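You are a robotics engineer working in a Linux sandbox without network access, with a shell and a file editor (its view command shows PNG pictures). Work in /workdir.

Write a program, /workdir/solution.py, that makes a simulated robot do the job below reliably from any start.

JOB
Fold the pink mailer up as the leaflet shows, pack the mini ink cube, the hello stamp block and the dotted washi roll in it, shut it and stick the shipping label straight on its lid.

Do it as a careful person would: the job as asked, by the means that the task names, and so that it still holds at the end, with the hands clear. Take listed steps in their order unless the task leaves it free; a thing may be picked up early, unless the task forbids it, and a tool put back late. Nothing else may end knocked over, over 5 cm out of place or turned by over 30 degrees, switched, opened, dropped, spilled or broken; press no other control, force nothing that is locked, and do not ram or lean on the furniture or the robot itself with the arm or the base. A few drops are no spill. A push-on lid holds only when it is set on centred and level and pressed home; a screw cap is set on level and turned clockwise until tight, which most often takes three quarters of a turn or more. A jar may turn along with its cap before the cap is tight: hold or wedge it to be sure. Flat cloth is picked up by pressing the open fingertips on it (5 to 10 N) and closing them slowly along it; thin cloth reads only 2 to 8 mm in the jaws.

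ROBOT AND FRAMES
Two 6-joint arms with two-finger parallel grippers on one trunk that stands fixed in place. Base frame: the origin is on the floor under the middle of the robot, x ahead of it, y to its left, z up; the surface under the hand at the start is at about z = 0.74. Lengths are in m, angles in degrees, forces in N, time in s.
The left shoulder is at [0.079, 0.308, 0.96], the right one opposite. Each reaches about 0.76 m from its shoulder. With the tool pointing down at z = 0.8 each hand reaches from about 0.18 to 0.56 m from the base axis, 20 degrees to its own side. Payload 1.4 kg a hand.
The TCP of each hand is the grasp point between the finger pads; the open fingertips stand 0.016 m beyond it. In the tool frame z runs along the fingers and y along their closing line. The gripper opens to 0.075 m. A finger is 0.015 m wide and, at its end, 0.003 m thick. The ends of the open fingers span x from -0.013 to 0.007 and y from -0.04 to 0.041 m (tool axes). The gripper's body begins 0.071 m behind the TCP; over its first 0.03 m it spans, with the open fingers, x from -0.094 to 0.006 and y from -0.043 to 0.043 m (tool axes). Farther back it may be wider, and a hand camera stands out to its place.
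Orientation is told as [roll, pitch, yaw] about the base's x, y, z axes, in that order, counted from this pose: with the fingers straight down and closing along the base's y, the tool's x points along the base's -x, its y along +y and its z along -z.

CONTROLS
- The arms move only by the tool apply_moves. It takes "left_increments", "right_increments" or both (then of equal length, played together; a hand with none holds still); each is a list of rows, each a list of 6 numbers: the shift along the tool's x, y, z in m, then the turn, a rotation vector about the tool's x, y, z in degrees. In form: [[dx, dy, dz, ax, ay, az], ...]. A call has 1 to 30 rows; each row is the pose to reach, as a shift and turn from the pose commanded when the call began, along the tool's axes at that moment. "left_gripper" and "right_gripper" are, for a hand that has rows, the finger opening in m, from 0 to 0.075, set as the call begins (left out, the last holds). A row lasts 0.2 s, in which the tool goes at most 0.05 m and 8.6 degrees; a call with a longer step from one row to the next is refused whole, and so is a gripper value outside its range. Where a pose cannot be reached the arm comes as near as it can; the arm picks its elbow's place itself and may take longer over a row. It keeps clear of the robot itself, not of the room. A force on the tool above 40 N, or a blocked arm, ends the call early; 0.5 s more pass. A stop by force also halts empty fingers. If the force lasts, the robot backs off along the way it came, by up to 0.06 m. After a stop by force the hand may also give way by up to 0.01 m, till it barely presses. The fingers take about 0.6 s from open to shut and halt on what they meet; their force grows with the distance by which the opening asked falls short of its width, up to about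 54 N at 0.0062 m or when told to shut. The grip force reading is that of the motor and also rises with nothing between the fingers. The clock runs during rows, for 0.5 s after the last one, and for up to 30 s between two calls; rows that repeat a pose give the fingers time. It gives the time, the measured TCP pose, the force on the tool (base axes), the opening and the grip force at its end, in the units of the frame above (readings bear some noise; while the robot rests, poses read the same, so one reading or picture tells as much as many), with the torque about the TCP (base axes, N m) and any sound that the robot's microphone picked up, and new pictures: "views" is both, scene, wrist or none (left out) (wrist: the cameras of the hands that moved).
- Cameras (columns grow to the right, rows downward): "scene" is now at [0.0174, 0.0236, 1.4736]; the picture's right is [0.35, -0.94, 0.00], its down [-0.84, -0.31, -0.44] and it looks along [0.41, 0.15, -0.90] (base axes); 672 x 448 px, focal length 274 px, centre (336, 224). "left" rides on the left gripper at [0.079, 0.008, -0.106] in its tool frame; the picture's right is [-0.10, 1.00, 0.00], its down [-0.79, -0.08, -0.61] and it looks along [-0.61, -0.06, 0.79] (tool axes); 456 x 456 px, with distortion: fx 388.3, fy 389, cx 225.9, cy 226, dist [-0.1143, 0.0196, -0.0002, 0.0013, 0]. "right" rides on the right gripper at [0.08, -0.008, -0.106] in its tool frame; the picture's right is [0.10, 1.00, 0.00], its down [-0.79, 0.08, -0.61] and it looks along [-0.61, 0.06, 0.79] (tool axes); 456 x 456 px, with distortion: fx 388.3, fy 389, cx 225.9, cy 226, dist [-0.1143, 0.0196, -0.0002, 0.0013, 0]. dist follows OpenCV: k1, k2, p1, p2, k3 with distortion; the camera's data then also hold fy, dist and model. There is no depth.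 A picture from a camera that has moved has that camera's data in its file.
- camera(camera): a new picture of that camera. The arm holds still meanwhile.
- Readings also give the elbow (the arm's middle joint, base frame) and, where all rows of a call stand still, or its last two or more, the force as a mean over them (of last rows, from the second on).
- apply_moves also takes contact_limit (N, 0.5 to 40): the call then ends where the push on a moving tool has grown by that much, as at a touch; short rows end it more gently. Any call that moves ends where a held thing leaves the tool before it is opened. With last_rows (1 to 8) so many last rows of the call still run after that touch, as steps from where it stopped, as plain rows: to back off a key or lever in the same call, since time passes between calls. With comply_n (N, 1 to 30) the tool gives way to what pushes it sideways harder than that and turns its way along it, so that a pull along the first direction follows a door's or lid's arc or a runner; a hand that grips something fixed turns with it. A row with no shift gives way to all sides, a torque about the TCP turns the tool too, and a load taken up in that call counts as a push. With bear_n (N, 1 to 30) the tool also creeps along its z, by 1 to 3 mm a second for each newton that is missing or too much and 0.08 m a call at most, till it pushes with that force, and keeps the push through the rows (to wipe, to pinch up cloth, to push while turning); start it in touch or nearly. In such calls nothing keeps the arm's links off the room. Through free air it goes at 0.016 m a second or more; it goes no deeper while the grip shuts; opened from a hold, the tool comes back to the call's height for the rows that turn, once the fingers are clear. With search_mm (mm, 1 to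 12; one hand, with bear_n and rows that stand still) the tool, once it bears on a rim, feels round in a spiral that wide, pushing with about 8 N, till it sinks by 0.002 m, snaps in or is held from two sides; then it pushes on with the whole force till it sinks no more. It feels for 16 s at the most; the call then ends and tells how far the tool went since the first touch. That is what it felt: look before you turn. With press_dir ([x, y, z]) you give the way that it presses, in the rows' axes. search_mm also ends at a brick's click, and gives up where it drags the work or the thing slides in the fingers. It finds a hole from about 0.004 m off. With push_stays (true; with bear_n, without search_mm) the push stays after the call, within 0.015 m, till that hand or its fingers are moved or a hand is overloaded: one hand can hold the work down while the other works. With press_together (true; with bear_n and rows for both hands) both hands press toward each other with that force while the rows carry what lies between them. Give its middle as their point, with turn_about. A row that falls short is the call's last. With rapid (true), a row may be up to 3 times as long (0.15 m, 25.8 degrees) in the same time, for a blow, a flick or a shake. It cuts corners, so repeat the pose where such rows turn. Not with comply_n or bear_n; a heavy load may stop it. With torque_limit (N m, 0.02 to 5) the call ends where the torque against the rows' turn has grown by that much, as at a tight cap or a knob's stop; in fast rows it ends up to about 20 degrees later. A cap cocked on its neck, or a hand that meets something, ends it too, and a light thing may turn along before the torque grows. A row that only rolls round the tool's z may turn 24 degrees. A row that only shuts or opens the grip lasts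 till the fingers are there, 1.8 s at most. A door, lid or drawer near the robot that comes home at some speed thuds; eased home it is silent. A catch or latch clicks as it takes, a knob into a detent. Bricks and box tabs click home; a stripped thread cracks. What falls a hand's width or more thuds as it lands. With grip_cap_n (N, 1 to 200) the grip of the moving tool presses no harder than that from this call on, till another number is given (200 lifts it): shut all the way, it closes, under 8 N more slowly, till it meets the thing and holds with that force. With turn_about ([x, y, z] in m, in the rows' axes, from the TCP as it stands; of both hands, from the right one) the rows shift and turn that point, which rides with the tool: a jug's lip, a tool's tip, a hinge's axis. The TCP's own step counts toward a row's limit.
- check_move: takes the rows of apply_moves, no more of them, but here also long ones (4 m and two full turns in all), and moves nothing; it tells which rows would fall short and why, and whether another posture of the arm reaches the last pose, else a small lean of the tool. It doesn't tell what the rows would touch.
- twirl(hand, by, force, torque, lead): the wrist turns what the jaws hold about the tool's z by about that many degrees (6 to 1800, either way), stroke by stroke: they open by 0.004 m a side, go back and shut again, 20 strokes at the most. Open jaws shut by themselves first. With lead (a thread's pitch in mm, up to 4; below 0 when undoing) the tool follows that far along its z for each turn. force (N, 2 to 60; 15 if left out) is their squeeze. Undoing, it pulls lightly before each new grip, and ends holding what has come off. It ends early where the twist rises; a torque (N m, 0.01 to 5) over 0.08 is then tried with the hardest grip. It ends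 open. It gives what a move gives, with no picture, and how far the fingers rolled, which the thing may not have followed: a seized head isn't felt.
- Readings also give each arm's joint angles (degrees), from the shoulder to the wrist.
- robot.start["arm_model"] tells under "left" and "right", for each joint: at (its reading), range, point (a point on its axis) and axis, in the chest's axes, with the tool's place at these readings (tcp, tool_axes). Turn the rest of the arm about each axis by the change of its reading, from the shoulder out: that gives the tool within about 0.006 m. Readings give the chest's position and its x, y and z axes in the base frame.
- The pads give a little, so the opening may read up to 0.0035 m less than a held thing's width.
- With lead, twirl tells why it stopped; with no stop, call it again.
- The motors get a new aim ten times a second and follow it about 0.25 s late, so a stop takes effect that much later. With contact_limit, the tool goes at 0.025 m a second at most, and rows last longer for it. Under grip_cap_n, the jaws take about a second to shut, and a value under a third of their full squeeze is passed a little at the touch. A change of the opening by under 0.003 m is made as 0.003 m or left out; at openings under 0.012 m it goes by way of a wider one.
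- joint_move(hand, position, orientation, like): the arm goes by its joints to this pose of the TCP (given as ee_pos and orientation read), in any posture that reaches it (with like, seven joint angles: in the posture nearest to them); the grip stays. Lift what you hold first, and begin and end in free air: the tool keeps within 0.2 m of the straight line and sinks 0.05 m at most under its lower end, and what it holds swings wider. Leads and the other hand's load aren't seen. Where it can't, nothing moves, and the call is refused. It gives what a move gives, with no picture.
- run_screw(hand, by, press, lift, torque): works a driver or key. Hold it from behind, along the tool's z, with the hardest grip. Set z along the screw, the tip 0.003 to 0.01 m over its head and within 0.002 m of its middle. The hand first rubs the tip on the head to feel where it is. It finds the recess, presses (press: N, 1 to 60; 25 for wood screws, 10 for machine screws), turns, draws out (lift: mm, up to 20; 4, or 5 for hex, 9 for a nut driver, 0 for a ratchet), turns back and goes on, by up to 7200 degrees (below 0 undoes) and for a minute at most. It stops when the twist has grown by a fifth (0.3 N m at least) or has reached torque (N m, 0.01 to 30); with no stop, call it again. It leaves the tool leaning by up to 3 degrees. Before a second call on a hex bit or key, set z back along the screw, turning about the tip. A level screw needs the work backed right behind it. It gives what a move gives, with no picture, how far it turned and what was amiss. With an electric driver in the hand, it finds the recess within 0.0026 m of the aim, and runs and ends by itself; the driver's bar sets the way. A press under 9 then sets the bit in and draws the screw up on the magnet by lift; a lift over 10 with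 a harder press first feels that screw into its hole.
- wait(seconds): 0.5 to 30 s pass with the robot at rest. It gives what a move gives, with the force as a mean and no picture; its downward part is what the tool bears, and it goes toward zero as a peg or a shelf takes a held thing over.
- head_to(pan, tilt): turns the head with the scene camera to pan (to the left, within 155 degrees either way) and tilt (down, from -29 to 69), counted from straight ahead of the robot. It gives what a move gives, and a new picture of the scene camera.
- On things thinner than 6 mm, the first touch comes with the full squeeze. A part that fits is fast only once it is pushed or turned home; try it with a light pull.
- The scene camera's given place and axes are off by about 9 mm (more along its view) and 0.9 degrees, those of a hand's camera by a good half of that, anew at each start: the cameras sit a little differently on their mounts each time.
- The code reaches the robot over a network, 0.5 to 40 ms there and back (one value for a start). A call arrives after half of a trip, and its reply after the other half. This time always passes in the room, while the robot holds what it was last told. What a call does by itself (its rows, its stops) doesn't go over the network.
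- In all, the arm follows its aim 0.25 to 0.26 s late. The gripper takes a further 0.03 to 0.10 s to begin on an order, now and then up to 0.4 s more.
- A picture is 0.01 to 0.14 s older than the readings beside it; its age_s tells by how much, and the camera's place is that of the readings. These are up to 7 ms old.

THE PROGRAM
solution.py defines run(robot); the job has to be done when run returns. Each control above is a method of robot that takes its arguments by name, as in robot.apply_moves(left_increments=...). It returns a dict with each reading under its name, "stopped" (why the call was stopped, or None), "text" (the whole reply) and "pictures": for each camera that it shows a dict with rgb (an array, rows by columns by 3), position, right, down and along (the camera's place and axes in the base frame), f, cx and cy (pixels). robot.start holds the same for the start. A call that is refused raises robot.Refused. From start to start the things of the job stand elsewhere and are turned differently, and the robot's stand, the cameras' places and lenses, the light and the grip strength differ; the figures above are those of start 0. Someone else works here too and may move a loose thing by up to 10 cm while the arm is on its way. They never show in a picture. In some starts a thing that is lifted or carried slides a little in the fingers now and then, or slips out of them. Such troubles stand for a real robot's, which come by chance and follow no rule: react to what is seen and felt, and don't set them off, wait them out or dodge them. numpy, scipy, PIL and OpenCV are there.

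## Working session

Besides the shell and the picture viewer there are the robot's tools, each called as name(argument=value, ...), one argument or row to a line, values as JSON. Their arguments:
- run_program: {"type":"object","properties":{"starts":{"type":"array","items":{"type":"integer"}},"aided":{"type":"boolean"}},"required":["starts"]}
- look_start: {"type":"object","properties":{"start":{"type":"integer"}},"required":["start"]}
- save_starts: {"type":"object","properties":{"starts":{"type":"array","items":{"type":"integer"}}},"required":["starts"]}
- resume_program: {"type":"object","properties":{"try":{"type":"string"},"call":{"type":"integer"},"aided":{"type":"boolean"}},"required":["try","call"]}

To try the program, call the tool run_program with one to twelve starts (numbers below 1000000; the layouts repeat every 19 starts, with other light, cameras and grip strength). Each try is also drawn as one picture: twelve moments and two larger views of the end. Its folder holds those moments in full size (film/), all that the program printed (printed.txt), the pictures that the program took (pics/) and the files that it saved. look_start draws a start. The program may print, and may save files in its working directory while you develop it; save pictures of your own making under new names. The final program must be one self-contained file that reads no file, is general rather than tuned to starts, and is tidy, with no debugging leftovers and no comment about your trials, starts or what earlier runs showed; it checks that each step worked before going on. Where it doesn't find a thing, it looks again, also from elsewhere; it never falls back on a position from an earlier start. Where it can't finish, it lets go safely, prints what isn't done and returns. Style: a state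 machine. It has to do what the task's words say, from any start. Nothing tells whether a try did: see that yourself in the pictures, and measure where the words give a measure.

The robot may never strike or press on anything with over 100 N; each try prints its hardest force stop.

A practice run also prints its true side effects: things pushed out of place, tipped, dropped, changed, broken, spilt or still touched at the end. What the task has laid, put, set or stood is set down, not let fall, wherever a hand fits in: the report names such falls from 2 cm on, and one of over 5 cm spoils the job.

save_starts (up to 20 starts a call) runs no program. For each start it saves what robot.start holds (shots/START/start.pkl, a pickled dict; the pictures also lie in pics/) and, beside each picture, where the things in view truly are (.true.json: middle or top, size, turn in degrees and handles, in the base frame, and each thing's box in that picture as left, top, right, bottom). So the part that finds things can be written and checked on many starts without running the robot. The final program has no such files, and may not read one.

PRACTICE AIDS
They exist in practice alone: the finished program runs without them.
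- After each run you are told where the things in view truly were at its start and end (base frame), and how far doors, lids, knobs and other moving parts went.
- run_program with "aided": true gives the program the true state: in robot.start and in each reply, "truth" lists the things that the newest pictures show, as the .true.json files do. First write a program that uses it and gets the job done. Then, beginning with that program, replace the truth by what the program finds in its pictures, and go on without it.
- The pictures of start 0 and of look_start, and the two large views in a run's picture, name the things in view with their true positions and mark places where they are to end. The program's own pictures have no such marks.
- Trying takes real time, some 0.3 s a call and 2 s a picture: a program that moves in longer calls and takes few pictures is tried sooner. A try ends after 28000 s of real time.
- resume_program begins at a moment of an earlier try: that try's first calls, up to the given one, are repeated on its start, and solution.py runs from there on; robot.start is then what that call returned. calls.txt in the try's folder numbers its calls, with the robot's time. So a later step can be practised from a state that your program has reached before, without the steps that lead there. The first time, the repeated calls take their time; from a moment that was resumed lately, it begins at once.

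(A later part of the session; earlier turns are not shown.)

View /workdir/tmp/m.png

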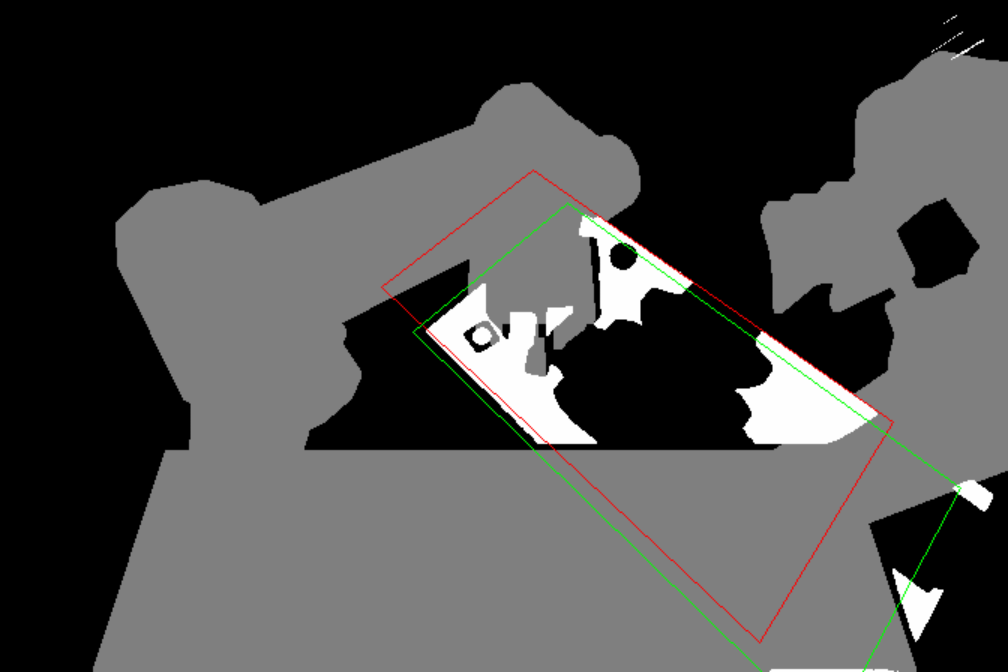

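```bash
cd /workdir && ls runs/135_start19032/pics | grep png | tail -12; ls runs/135_start19032/film; tail -75 runs/135_start19037/calls.txt | head -40 | tr '\n' ';'; sed -n 668,696p runs/135_start19032/calls.txt | tr '\n' ';'; grep -l "take_label" runs/*/printed.txt | wc -l; grep -h "40 N" runs/1[0-9][0-9]_*/printed.txt | cut -c1-150 | sort | uniq -c | sort -rn | head -30
```

```text
668_scene.png
677_left.png
678_scene.png
700_left.png
701_right.png
702_scene.png
708_right.png
723_right.png
730_right.png
737_right.png
744_right.png
752_right.png
00_0s.png
01_133s.png
02_255s.png
03_337s.png
04_462s.png
05_551s.png
06_597s.png
07_720s.png
08_841s.png
09_894s.png
10_936s.png
11_1039s.png
709 1023.5 s camera;710 1024.8 s apply_moves;711 1025.7 s apply_moves;712 1026.8 s apply_moves;713 1027.6 s joint_move;714 1032.6 s apply_moves;715 1032.6 s camera;716 1036.3 s apply_moves;717 1037.0 s apply_moves;718 1037.8 s apply_moves;719 1039.5 s apply_moves;720 1040.2 s apply_moves;721 1041.4 s apply_moves;722 1042.3 s apply_moves;723 1046.1 s apply_moves;724 1051.4 s apply_moves;725 1051.4 s camera;726 1051.5 s camera;727 1051.5 s camera;728 1051.6 s camera;729 1053.3 s apply_moves;730 1054.1 s apply_moves;731 1054.8 s apply_moves;732 1055.5 s apply_moves;733 1055.5 s camera;734 1055.5 s camera;735 1055.5 s camera;736 1056.7 s apply_moves;737 1057.5 s apply_moves;738 1058.2 s apply_moves;739 1058.9 s apply_moves;740 1061.4 s apply_moves;741 1065.7 s apply_moves;742 1065.7 s camera;743 1065.7 s camera;744 1066.8 s apply_moves;745 1067.5 s apply_moves;746 1068.2 s apply_moves;747 1069.0 s apply_moves;748 1069.9 s apply_moves;668 962.9 s apply_moves;669 964.2 s apply_moves;670 966.5 s apply_moves;671 969.1 s apply_moves;672 969.1 s camera;673 969.1 s camera;674 969.1 s camera;675 970.4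 s apply_moves;676 971.3 s apply_moves;677 972.5 s apply_moves;678 973.3 s joint_move;679 978.2 s apply_moves;680 978.2 s camera;681 982.0 s apply_moves;682 982.7 s apply_moves;683 983.4 s apply_moves;684 984.4 s apply_moves;685 986.1 s apply_moves;686 986.8 s apply_moves;687 988.0 s apply_moves;688 988.7 s apply_moves;689 990.5 s apply_moves;690 991.2 s apply_moves;691 992.0 s joint_move;692 993.1 s apply_moves;693 993.9 s joint_move;694 995.0 s apply_moves;695 995.0 s camera;696 997.8 s apply_moves;3
      1 time: 187.9 | left_ee_pos: [0.4843, 0.3718, 0.8002] | left_orientation: [2.8, -3.8, -2.3] | left_wrist_force: [-3.1, 0.1, -2.5] | left_ft_torque: [0.0
      1 time: 1106.8 | left_ee_pos: [0.4217, 0.0096, 0.8228] | left_orientation: [-6.7, -9.5, -91.4] | left_wrist_force: [-2.1, 1.9, 10.0] | left_mean force: 
      1 time: 1105.6 | left_ee_pos: [0.4217, 0.0096, 0.8228] | left_orientation: [-6.7, -9.5, -91.4] | left_wrist_force: [-1.2, 1.7, 11.2] | left_mean force: 
      1 time: 1104.5 | left_ee_pos: [0.4217, 0.0096, 0.8228] | left_orientation: [-6.7, -9.5, -91.4] | left_wrist_force: [-2.7, 1.9, 10.1] | left_finger_gap: 
      1 take_label: a move was cut short (stopped in row 1 (right hand): the force on the tool passed its limit at 40 N (the readings are from after the stop)
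      1 pack: a move was cut short (stopped in row 2 (left hand): the force on the tool passed its limit at 40 N (the readings are from after the stop); the c
      1 make_room: a move was cut short (stopped in row 1 (left hand): the force on the tool passed its limit at 40 N (the readings are from after the stop); 
```

View /workdir/runs/135_start19032/film.png

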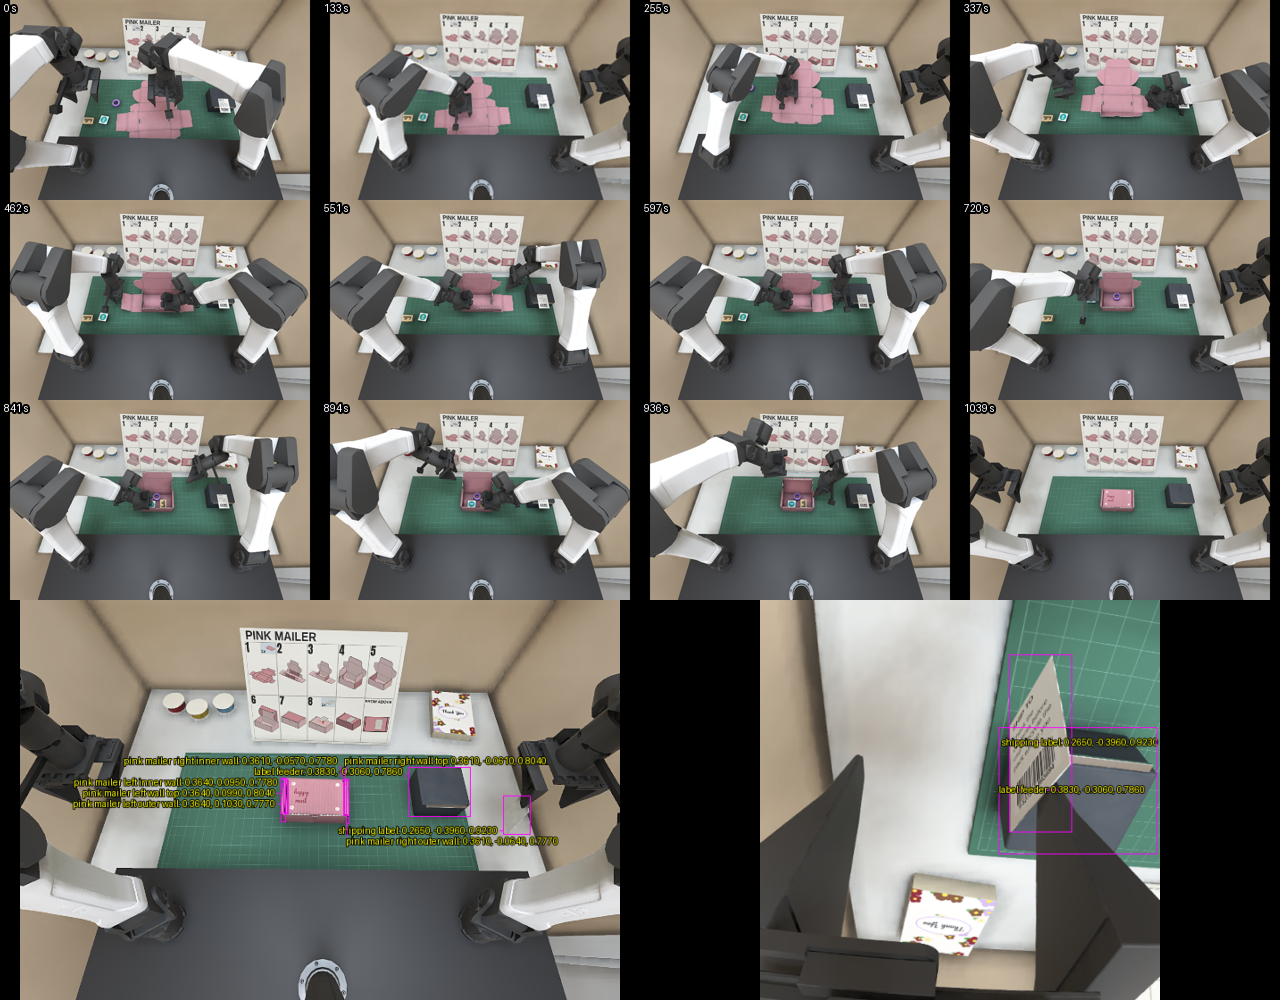

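```bash
cd /workdir && grep -oh "stopped in row[^|]*" runs/*/printed.txt | sed 's/[0-9][0-9.]*/N/g' | cut -c1-260 | sort | uniq -c | sort -rn | head -12; cat > solution.py <<'E'
def run(robot):
    print(robot.start["stopped"])
    print(robot.start["text"][:1500])
E
```

```text
      5 stopped in row N (left hand): the force on the tool passed its limit at N N (the readings are from after the stop); the commanded pose is now the measured one)
      3 stopped in row N (left hand): the arm was blocked (forearm on something outside); the commanded pose is now the measured one)
      2 stopped in row N (right hand): the force on the tool passed its limit at N N (the readings are from after the stop); the commanded pose is now the measured one)
      2 stopped in row N (left hand): the arm was blocked; the commanded pose is now the measured one)
      1 stopped in row N (right hand): the arm was blocked; the commanded pose is now the measured one)
```

resume_program(
  try="135_start19032",
  call=687,
)

```text
start 19032: the program ran to its end; ended at 988 s after 0 calls; force stops 1, the hardest at 40 N; side effects: km label is still touched; picture: runs/137_start19032/film.png
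truly, at the start (base frame, m): pink mailer middle [0.279, 0.04, 0.75], turned -86.0 degrees; mini ink cube middle [0.271, 0.296, 0.758], turned -9.0 degrees; pink mailer inside top [0.283, 0.04, 0.752], turned -86.0 degrees; hello stamp block middle [0.264, 0.374, 0.758], turned 89.0 degrees; dotted washi roll middle [0.369, 0.25, 0.757], turned 78.0 degrees; shipping label middle [0.337, -0.306, 0.824], turned -90.0 degrees; pink mailer right outer wall middle [0.288, -0.07, 0.75], turned to 0.0 degrees (shut 90.0, open 0.0); green project mat middle [0.322, 0.009, 0.744], turned -90.0 degrees; pink mailer front wall middle [0.202, 0.034, 0.75], turned to 0.0 degrees (shut 90.0, open 0.0); pink mailer right front ear middle [0.211, -0.068, 0.75], turned to -0.0 degrees (shut 90.0, open 0.0); pink mailer right wall top middle [0.29, -0.099, 0.75], turned to -0.0 degrees (shut 90.0, open 0.0); pink mailer back wall middle [0.357, 0.046, 0.75], turned to -0.0 degrees (shut 90.0, open 0.0); pink mailer right back ear middle [0.363, -0.056, 0.75], turned to 0.0 degrees (shut 90.0, open 0.0); pink mailer right inner wall middle [0.292, -0.128, 0.75], turned to -0.0 degrees (shut 90.0, open 0.0); pink mailer left inner wall middle [0.266, 0.208, 0.75], turned to -0.0 degrees (shut 90.0, open 0.0); pink mailer left outer wall middle [0.27, 0.15, 0.75], turned to 0.0 degrees (shut 90.0, open 0.0)
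truly, at the end (base frame, m): pink mailer middle [0.363, 0.019, 0.75], turned -91.0 degrees; mini ink cube middle [0.344, 0.051, 0.761], turned -91.0 degrees; hello stamp block middle [0.346, -0.012, 0.761], turned -1.0 degrees; dotted washi roll middle [0.391, 0.022, 0.76], turned 66.0 degrees; shipping label middle [0.342, -0.306, 0.834], turned -90.0 degrees; label feeder middle [0.383, -0.306, 0.786], turned -90.0 degrees; pink mailer left wall top middle [0.364, 0.099, 0.804], turned to 90.2 degrees (shut 90.0, open 0.0); pink mailer left outer wall middle [0.364, 0.103, 0.777], turned to 89.5 degrees (shut 90.0, open 0.0); pink mailer left inner wall middle [0.364, 0.095, 0.778], turned to 89.1 degrees (shut 90.0, open 0.0); pink mailer left back ear middle [0.393, 0.099, 0.775], turned to 89.4 degrees (shut 90.0, open 0.0); pink mailer left front ear middle [0.335, 0.1, 0.776], turned to 89.4 degrees (shut 90.0, open 0.0); pink mailer left lid wing middle [0.365, 0.09, 0.782], turned to 94.0 degrees (shut 90.0, open 0.0); pink mailer lid middle [0.363, 0.019, 0.801], turned to 91.5 degrees (shut 90.0, open 0.0); pink mailer right wall top middle [0.361, -0.061, 0.804], turned to 88.0 degrees (shut 90.0, open 0.0); pink mailer right outer wall middle [0.361, -0.064, 0.777], turned to 89.5 degrees (shut 90.0, open 0.0); pink mailer right inner wall middle [0.361, -0.057, 0.778], turned to 91.2 degrees (shut 90.0, open 0.0)
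truly, parts that move: pink mailer right outer wall turns from 90 (shut) to 0 (open) degrees: 0 at the start, 0 to 90.5 on the way, 89.5 at the end; pink mailer front wall turns from 90 (shut) to 0 (open) degrees: 0 at the start, 0 to 91.3 on the way, 89.3 at the end; pink mailer right front ear turns from 90 (shut) to 0 (open) degrees: -0 at the start, -0 to 156.1 on the way, 89.5 at the end; pink mailer right wall top turns from 90 (shut) to 0 (open) degrees: -0 at the start, -0.2 to 98.5 on the way, 88 at the end; pink mailer back wall turns from 90 (shut) to 0 (open) degrees: -0 at the start, -0 to 146.8 on the way, 91 at the end; pink mailer right back ear turns from 90 (shut) to 0 (open) degrees: 0 at the start, -9.9 to 156.2 on the way, 89.4 at the end; pink mailer right inner wall turns from 90 (shut) to 0 (open) degrees: -0 at the start, -0 to 110.2 on the way, 91.2 at the end; pink mailer left inner wall turns from 90 (shut) to 0 (open) degrees: -0 at the start, -0 to 110.5 on the way, 89.1 at the end
stopped in row 1 (right hand): the force on the tool passed its limit at 40 N (the readings are from after the stop); the commanded pose is now the measured one
time: 988.0
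left_ee_pos: [0.3706, 0.2502, 0.888]
left_orientation: [-0.5, -19.8, -93.4]
left_wrist_force: [-0.5, -0.1, -0.7]
left_ft_torque: [0.02, 0.0, 0.04]
left_finger_gap: 0.0749
left_grasp_force: 0.1
left_joint angles: [6.4, 12.4, 0.0, 110.9, 56.2, 70.2, -87.1]
left_elbow: [0.1359, 0.2912, 1.2181]
right_ee_pos: [0.3067, -0.302, 0.8423]
right_orientation: [-41.7, 6.2, 82.7]
right_wrist_force: [-0.4, 0.1, -1.8]
right_ft_torque: [-0.04, -0.14, -0.04]
right_finger_gap: 0.0004
right_grasp_force: 44.9
right_joint angles: [25.4, -13.8, 0.0, 168.1, -9.1, 115.2, -67.7]
right_elbow: [0.0211, -0.318, 1.216]
right joints allow a turn about the tool's z of: [190.0, -40.0]
chest position: [0.0002, -0.0001, 0.9601]
chest axes: [[1.0, 0.0, 0.0], [0.0, 1.0, 0.0], [0.0, 0.0, 1.0]]
head pan, tilt: [0.0, 63.9]
stops so far: 1, the hardest at 40 N
stopped in row 1 (right hand): the force on the tool passed its limit at 40 N (the readings are from after the stop); the commanded pose is now the measured one
```

```bash
cd /workdir && dev/py - <<'E'
import sys; sys.path.insert(0,'dev')
from ed import *
sub('''        """Plays lists of commanded poses, one a row. Card that slides in the fingers only interrupts them, and so does
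        one jolt to a hand that holds the mailer down, as from card that snaps into place."""
        to_tcp = frame(-TIP_BEYOND_TCP * EZ)
        holding = [hand for hand, arm in self.arms.items() if hand not in commands and norm(arm.push) > 10]
        excuses = 6 * ["left the tool"] + [f"({hand} hand): the force" for hand in holding]
''','''        """Plays lists of commanded poses, one a row. Card that slides in the fingers only interrupts them, and so does
        one jolt to a hand that stays in place, as from its own fingers or from card that snaps home under it."""
        to_tcp, grips = frame(-TIP_BEYOND_TCP * EZ), grips or {}
        steady = [hand for hand, arm in self.arms.items() if (hand in grips or norm(arm.push) > 10)
                  and all(apart(arm.command, pose)[0] < 15 for pose in commands.get(hand, []))]
        excuses = 6 * ["left the tool"] + [f"({hand} hand): the force" for hand in steady]
''')
sub("if hand in (grips or {}):","if hand in grips:")
sub('''        room.find_mat()
        self.body.swing(room.parked)
        view = room.find_mat()
''','''        view = room.find_mat()
        for share in (0.33, 0.4, 1):  # the hands hide the mat's ends, which tell how far out the walls are
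            self.body.swing({hand: blend(self.body.goal(hand), pose, share) for hand, pose in room.parked.items()})
            view = room.find_mat()
''')
redef("    def take_label(",'''    def take_label(self):
        room, body, label, name = self.room, self.body, self.room.label, labelling_hand(self.room)
        self.worker, self.helper = self.hands[name], self.hands[OTHER[name]]
        self.worker.let_go()
        self.helper.stand_by()
        self.style = label_style(room, self.tracker.box)
        require(self.style, "the label is out of reach")
        pose = functools.partial(at_feeder, label, self.style)
        room.travel(name, pose(-37, 62), 30)
        require(room.sees(label, body.view(name)), "the label is not on its feeder")
        body.move(name, pose(-19, 20), pose(-11, 0))
        body.settle(name)
        return "peel_label"

    def peel_label(self):
        """The label sticks to the lower finger from the first touch on, so another try goes on from where it is."""
        room, body, name = self.room, self.body, self.worker.name
        pose = functools.partial(at_feeder, room.label, self.style)
        risen = body.pose(name)[2, 3] - pose(0, 0)[2, 3]
        if risen < 12 and body.gap(name) > 5:
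            body.move(name, pose(2, -1), pose(2, 6), speed=20)
            body.move(name, pose(0, 3), gap=16)
            body.move(name, pose(-2, 2), gap=0, grip_cap_n=15)
        body.grip(name, 0, grip_cap_n=15)
        way = [pose(ahead, up) for ahead, up in ((1, 15), (11, 35), (16, 55)) if up > risen]
        body.move(name, *way, pose(11, 80), speed=30)
        body.swing({name: self.tracker.box @ laying(self.style, 53, 50)}, speed=80)
        return "take_label" if room.sees(room.label, body.view("scene")) else "lay_label"
''')
sub('''if self.state not in ("lay_label", "leave_label"):''','''if self.state not in ("peel_label", "lay_label", "leave_label"):''')
E
cat dev/build.py; dev/py dev/build.py lib; ls runs/135_start19048/pics | grep scene.png | head -4;  ls runs/129_start*/ -d
```

```text
#!/usr/bin/env python3
"""build.py final | lib | dev [until=a,b] [fail=N] [from=RUN:CALL] [exp=FILE]"""
import sys,glob,base64,zlib
src=''.join(open(f).read() for f in sorted(glob.glob('/workdir/src/*.py'))); o=dict(a.split('=') for a in sys.argv[2:])
if sys.argv[1]!='final':
    src+=open('/workdir/dev/harness.py').read()
    open('/workdir/dev/lib.py','w').write(src)
    if sys.argv[1]=='lib': sys.exit()
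    ck=None
    if 'from' in o:
        r,c=o['from'].split(':'); ck=base64.b85encode(zlib.compress(open(glob.glob(f'/workdir/runs/{int(r.split(".")[0]):03d}_{"start"+r.split(".")[1] if "." in r else "*"}/c{int(c):04d}.pkl')[0],'rb').read()))
    src+='\nRESUME=%r\nUNTIL=%r\nMAXFAIL=%s\n'%(ck,o.get('until','').split(','),o.get('fail',99))+(open(o['exp']).read() if 'exp' in o else '')
compile(src,'solution.py','exec'); open('/workdir/solution.py','w').write(src.rstrip()+'\n')
000_scene.png
001_scene.png
002_scene.png
007_scene.png
runs/129_start211/
runs/129_start219/
runs/129_start237/
runs/129_start239/
runs/129_start240/
runs/129_start243/
runs/129_start380010/
runs/129_start9518/
```

```bash
cd /workdir/dev && cat > fm2.py <<'E'
from first import *
import os,sys,time
def given(f):
    p=json.load(open(f)); return frame(to_world(p['position']),np.array([p[k] for k in('right','down','along')]).T)
def area_stage(view,image):
    ground = lattice(range(0, 800, 10), range(-700, 700, 10), [0])
    green = ground[view.read(image, ground) > 0.5]
    area = lattice(*(np.linspace(12 - half, half - 12, int(half / 12)) for half in MAT), [0])
    lenient = cv2.blur(np.maximum(image, -0.15), (5, 5))
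    return best_plan(lambda plans: view.read(lenient, spread_out(area, plans)).sum(axis=1), vec(*np.median(green, axis=0)), 275, 25, 80, 5)
def rim(view,image,guess,reach,floor):
    twist=8
    for shift, angle in ((12, 2), (6, 1), (1.5, 0.3)):
        inner, outer = (np.vstack([border(MAT, sign * k * shift, 0, 20) for k in (1, 2)]) for sign in (-1, 1))
        guess = best_plan(lambda plans: np.maximum(np.minimum(view.read(image, spread_out(inner, plans)), -view.read(image, spread_out(outer, plans))),floor).sum(axis=1), guess, reach, shift, twist, angle)
        reach, twist = shift, angle
    return guess
seen=set(); E=[]
for d in sorted(glob.glob('/workdir/runs/1[0-9][0-9]_start*'))[::-1]:
    n=int(d.split('start')[1].split('_')[0]); f=d+'/pics/002_scene'
    if n in seen or n%2!=int(sys.argv[1]) or not os.path.exists(f+'.png') or not os.path.exists(d+'/pics/000_left.json'): continue
    seen.add(n); J={h:solve_arm(h,given(f'{d}/pics/000_{h}.json')@inverse(CAMERA_MOUNT[h]))[0] for h in HANDS}
    v=View('scene',dict(json.load(open(f+'.json')),rgb=cv2.imread(f+'.png')[...,::-1]),J,dict.fromkeys(HANDS,0),dict.fromkeys(HANDS,75)); v.balance(MAT_COLOUR)
    tr=Tracker(); tr.aim(v); im=tr.evidence(v,'green'); g=area_stage(v,im)
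    e=[plan_of(inverse(true_mat(n))@lying(*p)) for p in (g,rim(v,im,g,48,-1),rim(v,im,g,48,0),rim(v,im,g,96,0))]; E.append(e)
    if max(abs(x[1]) for x in e[1:])>30 or n%19==10: builtins.print(n,n%19,*[x.round() for x in e],flush=True)
builtins.print(len(E),np.abs(E).max(axis=0).round(1).tolist(),np.std(E,axis=0).round(1).tolist())
E
(./py fm2.py 0 > ../tmp/a0 & ./py fm2.py 1 > ../tmp/a1; wait); cat ../tmp/a0 ../tmp/a1
```

```text
19048 10 [-4. 12.  0.] [ 2. 16. -0.] [ 2. 22. -0.] [ 2. 22. -0.]
19010 10 [-4. 12.  0.] [-5.  9. -0.] [-5.  7. -1.] [-5.  7. -1.]
276 10 [-4. 19.  0.] [-11.  -1.   0.] [-11.  -1.   0.] [-11.  -1.   0.]
262 15 [10. 35.  1.] [21. 32.  2.] [21. 32.  2.] [21. 32.  2.]
380010 10 [18. -9.  0.] [13. -5. -2.] [15. -4. -2.] [15. -4. -2.]
238 10 [-4. 19.  0.] [1. 0. 1.] [ 2. -1.  1.] [ 2. -1.  1.]
200 10 [35.  2.  0.] [27.  2.  1.] [27.  2.  1.] [27.  2.  1.]
162 10 [21.  9.  0.] [17. -4.  0.] [17. -4.  0.] [17. -4.  0.]
66 [[44.0, 37.0, 11.0], [45.0, 32.4, 4.4], [50.0, 32.4, 4.8], [85.0, 32.4, 4.8]] [[16.9, 12.8, 2.4], [16.2, 11.6, 0.9], [17.9, 11.5, 1.1], [23.5, 11.5, 1.1]]
19067 10 [18. 41.  0.] [ 26. 115.   1.] [ 27. -11.   0.] [ 27. -11.   0.]
19029 10 [ 0. 23.  0.] [-1. -4. -1.] [-5. -1.  1.] [-5. -1.  1.]
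19001 1 [14. 38. -1.] [11. 32.  0.] [11. 32.  0.] [11. 32.  0.]
219 10 [18. 12.  0.] [ 23. -10.  -0.] [ 23. -10.  -0.] [ 23. -10.  -0.]
257 10 [ 4. 41.  0.] [ 3. 16. -1.] [ 3. 16. -1.] [ 3. 16. -1.]
181 10 [  4. -16.   0.] [  3. -11.   0.] [  3. -11.   0.] [  3. -11.   0.]
56 [[98.0, 40.7, 5.0], [98.0, 114.9, 2.0], [98.0, 31.8, 3.3], [98.0, 31.8, 3.3]] [[25.3, 16.2, 1.7], [20.7, 19.5, 0.8], [25.7, 12.7, 1.0], [25.7, 12.7, 1.0]]
```

```bash
cd /workdir/dev && sed -i 's/rim(v,im,g,48,0),rim(v,im,g,96,0)/rim(v,im,g,48,-0.5),rim(v,im,g,48,-0.25)/' fm2.py && (./py fm2.py 0 > ../tmp/a0 & ./py fm2.py 1 > ../tmp/a1; wait); grep -h "^19067\|^[0-9]* \[\[" ../tmp/a0 ../tmp/a1
sed -e "s#f=d+'/pics/002_scene'#f=(sorted(glob.glob(d+'/pics/0*_scene.png'))+['x']*4)[3][:-4]#" -e "s#J={h:solve_arm(h,given.*for h in HANDS}#m=Job(Stub(pickle.load(open(f'/workdir/shots/{n%19}/start.pkl','rb')),f)); m.room.mat=true_mat(n); m.room.furnish(); J={h:solve_arm(h,m.room.parked[h])[0] for h in HANDS}#" fm2.py > fm3.py; (./py fm3.py 0 > ../tmp/a0 & ./py fm3.py 1 > ../tmp/a1; wait); cat ../tmp/a0 ../tmp/a1
```

```text
66 [[44.0, 37.0, 11.0], [45.0, 32.4, 4.4], [45.0, 32.4, 4.4], [50.0, 32.4, 2.0]] [[16.9, 12.8, 2.4], [16.2, 11.6, 0.9], [16.7, 11.6, 1.0], [17.7, 11.6, 0.8]]
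19067 10 [18. 41.  0.] [ 26. 115.   1.] [ 27. -11.   0.] [ 27. -11.   0.]
56 [[98.0, 40.7, 5.0], [98.0, 114.9, 2.0], [98.0, 31.8, 3.1], [98.0, 31.8, 3.3]] [[25.3, 16.2, 1.7], [20.7, 19.5, 0.8], [22.8, 12.7, 0.9], [22.7, 12.8, 1.0]]
19048 10 [-7. 16.  0.] [ 1. 22. -1.] [ 1. 22. -1.] [ 1. 22. -0.]
19010 10 [-7. 16.  0.] [ 1. 12. -0.] [ 0. 11. -0.] [ 0. 11. -0.]
276 10 [-14.  -5.   0.] [-11.  -4.  -0.] [-9. -4. -1.] [-9. -4. -1.]
262 15 [21. 25.  1.] [ 5. 31.  1.] [ 5. 31.  1.] [ 5. 31.  1.]
380010 10 [  7. -12.   0.] [ 12. -13.  -1.] [ 12. -13.  -1.] [ 12. -13.  -1.]
9516 16 [-15. -30.   2.] [-15. -40.   0.] [-31. -41.   1.] [-15. -40.   0.]
238 10 [ 4. 27.  0.] [ 1. 14.  1.] [ 1. 14.  1.] [ 1. 14.  1.]
200 10 [32. 12.  0.] [27.  1.  1.] [27.  1.  1.] [27.  1.  1.]
162 10 [ 11. -16.   0.] [ 9. -3.  1.] [ 9. -3.  1.] [ 9. -3.  1.]
66 [[43.0, 30.8, 6.0], [45.5, 40.0, 1.7], [44.0, 40.6, 1.7], [44.0, 40.0, 1.7]] [[17.0, 13.3, 1.7], [13.3, 13.8, 0.6], [13.6, 13.9, 0.7], [13.2, 14.0, 0.6]]
19067 10 [ 18. -37.   0.] [  9. -18.  -1.] [  9. -18.  -1.] [  9. -18.  -1.]
19029 10 [ 4. 12.  0.] [-6. -1.  1.] [-6. -1.  1.] [-6. -1.  1.]
19001 1 [ 3. 23. -1.] [10. 30. -0.] [10. 30. -0.] [11. 30. -0.]
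219 10 [25. 19.  0.] [25.  7. -0.] [25.  7. -0.] [23.  7. -0.]
257 10 [ 4. 27.  0.] [ 3. 19. -1.] [ 3. 19. -1.] [ 3. 19. -1.]
181 10 [11. 41.  0.] [  2. -10.   0.] [  2. -10.   0.] [  2. -10.   0.]
56 [[40.6, 40.7, 6.0], [38.3, 30.3, 2.0], [38.5, 30.3, 2.3], [38.5, 30.3, 2.3]] [[14.1, 15.5, 1.7], [15.0, 13.3, 0.8], [14.9, 13.3, 0.8], [14.9, 13.1, 0.8]]
```

```bash
cd /workdir && dev/py - <<'E'
import sys; sys.path.insert(0,'dev')
from ed import *
redef("def find_mat(",'''def find_mat(view, image):
    """The mat's pose, x away from the robot, from the evidence of green in a picture. It is placed first by its area
    and then by its rim. Things lie on both, so what is not green there counts only a little against a place."""
    ground = lattice(range(0, 800, 10), range(-700, 700, 10), [0])
    green = ground[view.read(image, ground) > 0.5]
    require(len(green) > 400, "the mat is not in sight")
    area = lattice(*(np.linspace(12 - half, half - 12, int(half / 12)) for half in MAT), [0])
    lenient = cv2.blur(np.maximum(image, -0.15), (5, 5))

    def rim_seen(plans, width):
        inner, outer = (spread_out(np.vstack([border(MAT, sign * k * width, 0, 20) for k in (1, 2)]), plans)
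                        for sign in (-1, 1))
        return np.minimum(view.read(image, inner), -view.read(image, outer)).clip(min=-0.25).sum(axis=1)

    guess = best_plan(lambda plans: view.read(lenient, spread_out(area, plans)).sum(axis=1),
                      vec(*np.median(green, axis=0)), 275, 25, 80, 5)
    reach, twist = 48, 8
    for shift, angle in ((12, 2), (6, 1), (1.5, 0.3)):
        guess = best_plan(lambda plans: rim_seen(plans, shift), guess, reach, shift, twist, angle)
        reach, twist = shift, angle
    return lying(*guess)
''')
E
grep -n "def find_mat" src/*.py; cat dev/harness.py | head -90; dev/py dev/build.py dev until=calibrate
```

```text
src/35_things.py:28:def find_mat(view, image):
src/55_hand.py:25:    def find_mat(self):

# ================= practice harness (not part of the final program) =================
import pickle, base64, zlib, time, traceback, copy, sys
np.set_printoptions(precision=1, suppress=True, linewidth=200)
SHORT={'front wall':'front','back wall':'back','lid':'lid','tuck flap':'flap'}
for _s in HANDS: SHORT.update({_s+' outer wall':_s+' outer',_s+' wall top':_s+' top',_s+' inner wall':_s+' inner',_s+' front ear':_s+' front ear',_s+' back ear':_s+' back ear',_s+' lid wing':_s+' wing'})
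def abbr(n): return n if ' ' not in n else ''.join(w[0] for w in n.split())
LOGF=[]
def log(*a):
    if not LOGF: LOGF.append(open('log.txt','w'))
    print(*a,file=LOGF[0],flush=True)
def plain(o):
    if isinstance(o,dict): return {k:plain(v) for k,v in o.items()}
    if isinstance(o,(list,tuple)): return type(o)(plain(v) for v in o)
    if type(o).__name__ in globals() and hasattr(o,'__dict__'): return {'__cls__':type(o).__name__,**{k:plain(v) for k,v in o.__dict__.items() if k not in('robot','edges','reply','views') and not(k=='tracker' and isinstance(o,Body))}}
    return o
def unplain(o):
    if isinstance(o,dict):
        d={k:unplain(v) for k,v in o.items() if k!='__cls__'}
        if '__cls__' not in o: return d
        x=object.__new__(globals()[o['__cls__']]); x.__dict__.update(d); return x
    if isinstance(o,(list,tuple)): return type(o)(unplain(v) for v in o)
    return o
class Spy:
    def __init__(s,robot,n=0): s._r=robot; s.n=n; s.start=robot.start; s.Refused=robot.Refused; s.truth=robot.start.get('truth'); s.t=0
    def __getattr__(s,name):
        def call(**kw):
            s.n+=1; o=getattr(s._r,name)(**kw); s.truth=o.get('truth'); s.t=o.get('time',s.t)
            odd={k:v for k,v in o.items() if not any(w in k for w in('left_','right_','joints allow','chest','head pan','text','time','pictures','truth','taken','so far')) and v}
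            if odd: log('  call',s.n,name,str(odd.get('stopped') or odd)[:200],*([o[h+'_wrist_force'] for h in HANDS] if o.get('stopped') else []))
            return o
        return call
G={}
def truth_now():
    T={t['name']:t for t in G['spy'].truth or []}
    S={SHORT[n[12:]]:t for n,t in T.items() if n[12:] in SHORT}; A={n:t['now'] for n,t in S.items()}; m=T.get('pink mailer')
    if m and not m['tilt']:
        Bi=inverse(frame(vec(*m['centre'])*1e3,turn((m['yaw']+90)*EZ)))
        for n,t in S.items():
            par=PANELS[n].parent
            if par not in A and par!='floor' and PANELS[par].parent=='floor':
                p=place(Bi,vec(*t['pivot'])*1e3)-PANELS[par].pivot*(1,1,0); A[par]=round(atan2(p[2],p@unit(PANELS[par].pivot*(1,1,0))))
    return T,A
def overlay(tr,view,edges=None):
    im=view.rgb[...,::-1].copy(); k=1
    if view.name=='scene':
        k=3; c=view.project(tr.box[:3,3]+[30,0,20]).astype(int); o=np.clip(c-76,0,[672-152,448-152]); im=cv2.resize(im[o[1]:o[1]+152,o[0]:o[0]+152],None,fx=3,fy=3,interpolation=cv2.INTER_CUBIC)
    else: o=np.zeros(2)
    f=lambda p:tuple(np.round(((p-o+.5)*k-.5)*8).astype(int).clip(-30000,30000).tolist())
    poses=tr.panels(); eye=view.pose[:3,3]; hid=tr.robot_mask(view)
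    for n,P in poses.items():
        pts=place(P,np.c_[RIMS[n][:,:2],np.full(len(RIMS[n]),CARD/2)]); px=view.project(pts); ok=view.inside(px)&(first_hit(poses,eye,pts,n)>.99)&(sample(hid,px,0)==0)
        for p in px[ok]: cv2.circle(im,f(p),5,(255,60,0),-1,cv2.LINE_AA,3)
    if edges is not None:
        for p,m in zip(edges.target,edges.miss): cv2.circle(im,f(p),6,(0,255,255) if abs(m)<1.5 else (0,0,255),-1,cv2.LINE_AA,3)
    return im if view.name=='scene' else im[::-1,::-1].copy()
_update=Tracker.update
def spy_update(self,views,*a,**k):
    pre=copy.deepcopy(plain(self)); r=_update(self,views,*a,**k)
    if 'spy' not in G: return r
    n=G['spy'].n; T,A=truth_now(); sd=np.sqrt(np.diag(self.cover))
    pickle.dump(dict(tr=pre,post=plain(self),views=plain(views),a=a,k=k,truth=G['spy'].truth),open(f'u{n:04d}.pkl','wb'))
    for e in self.edges: cv2.imwrite(f'o{n:04d}{e.view.name[0]}.jpg',overlay(self,e.view,e),[1,88])
    m=T.get('pink mailer')
    log(f'[{n}] look',''.join(v.name[0] for v in views),'box',self.state[BOX_AT+np.array([0,1,5])],tb(m),'agr %.2f '%self.agreement()+'/'.join(str(len(e.miss)) for e in self.edges),
        ' '.join(f"{abbr(c)}={v:.0f}"+(f"~{s:.0f}" if s>1.5 else '')+(f"({A[c]:.0f})" if c in A else '') for (c,v),s in zip(self.angles.items(),sd[CREASE_AT:]) if abs(v)>.5 or abs(A.get(c,0))>.5))
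    return r
Tracker.update=spy_update
def dump_job(job):
    r=job.room
    return dict(tr=plain(job.tracker),arms=plain(job.body.arms),mat=r.mat,poses=[t.pose for t in(r.label,*r.items)],holds={n:h.holds for n,h in job.hands.items()},worker=job.worker.name,
        load=r.load and (r.load[0],r.items.index(r.load[1])),rest={k:v for k,v in job.__dict__.items() if isinstance(v,(str,int,float,tuple,list,set,np.ndarray,type(None)))})
def load_job(job,d):
    r=job.room; job.tracker.__dict__.update(unplain(d['tr']).__dict__); job.body.arms=unplain(d['arms']); r.mat=d['mat']
    for t,p in zip((r.label,*r.items),d['poses']): t.pose=p
    for n,h in job.hands.items(): h.holds=d['holds'][n]
    job.worker,job.helper=job.hands[d['worker']],job.hands[OTHER[d['worker']]]; r.load=d['load'] and (d['load'][0],r.items[d['load'][1]]); job.__dict__.update(d['rest'])
    if r.mat is not None: r.furnish()
def checkpoint(job,name):
    n=G['spy'].n; pickle.dump((n,dump_job(job)),open(f'c{n:04d}.pkl','wb')); log(f'== {n} {name} t={G["spy"].t}')
def restore(robot):
    if RESUME is None: G['spy']=Spy(robot); G['job']=Job(G['spy']); return G['job']
    n,d=pickle.loads(zlib.decompress(base64.b85decode(RESUME))); G['spy']=Spy(robot,n)
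    if 'left_ee_pos' not in robot.start: G['spy'].start=G['spy'].wait(seconds=.5)
    G['job']=job=Job(G['spy']); load_job(job,d); return job
def where(skip=('go','move','follow','swing','by','stroke','play','send','spy_send','where','step','run','main','grip','st','spy_update','<genexpr>','<lambda>')):
    f=sys._getframe(); out=[]
    while f:
        if f.f_globals is globals() and f.f_code.co_name not in skip: out.append(f.f_code.co_name)
        f=f.f_back
```

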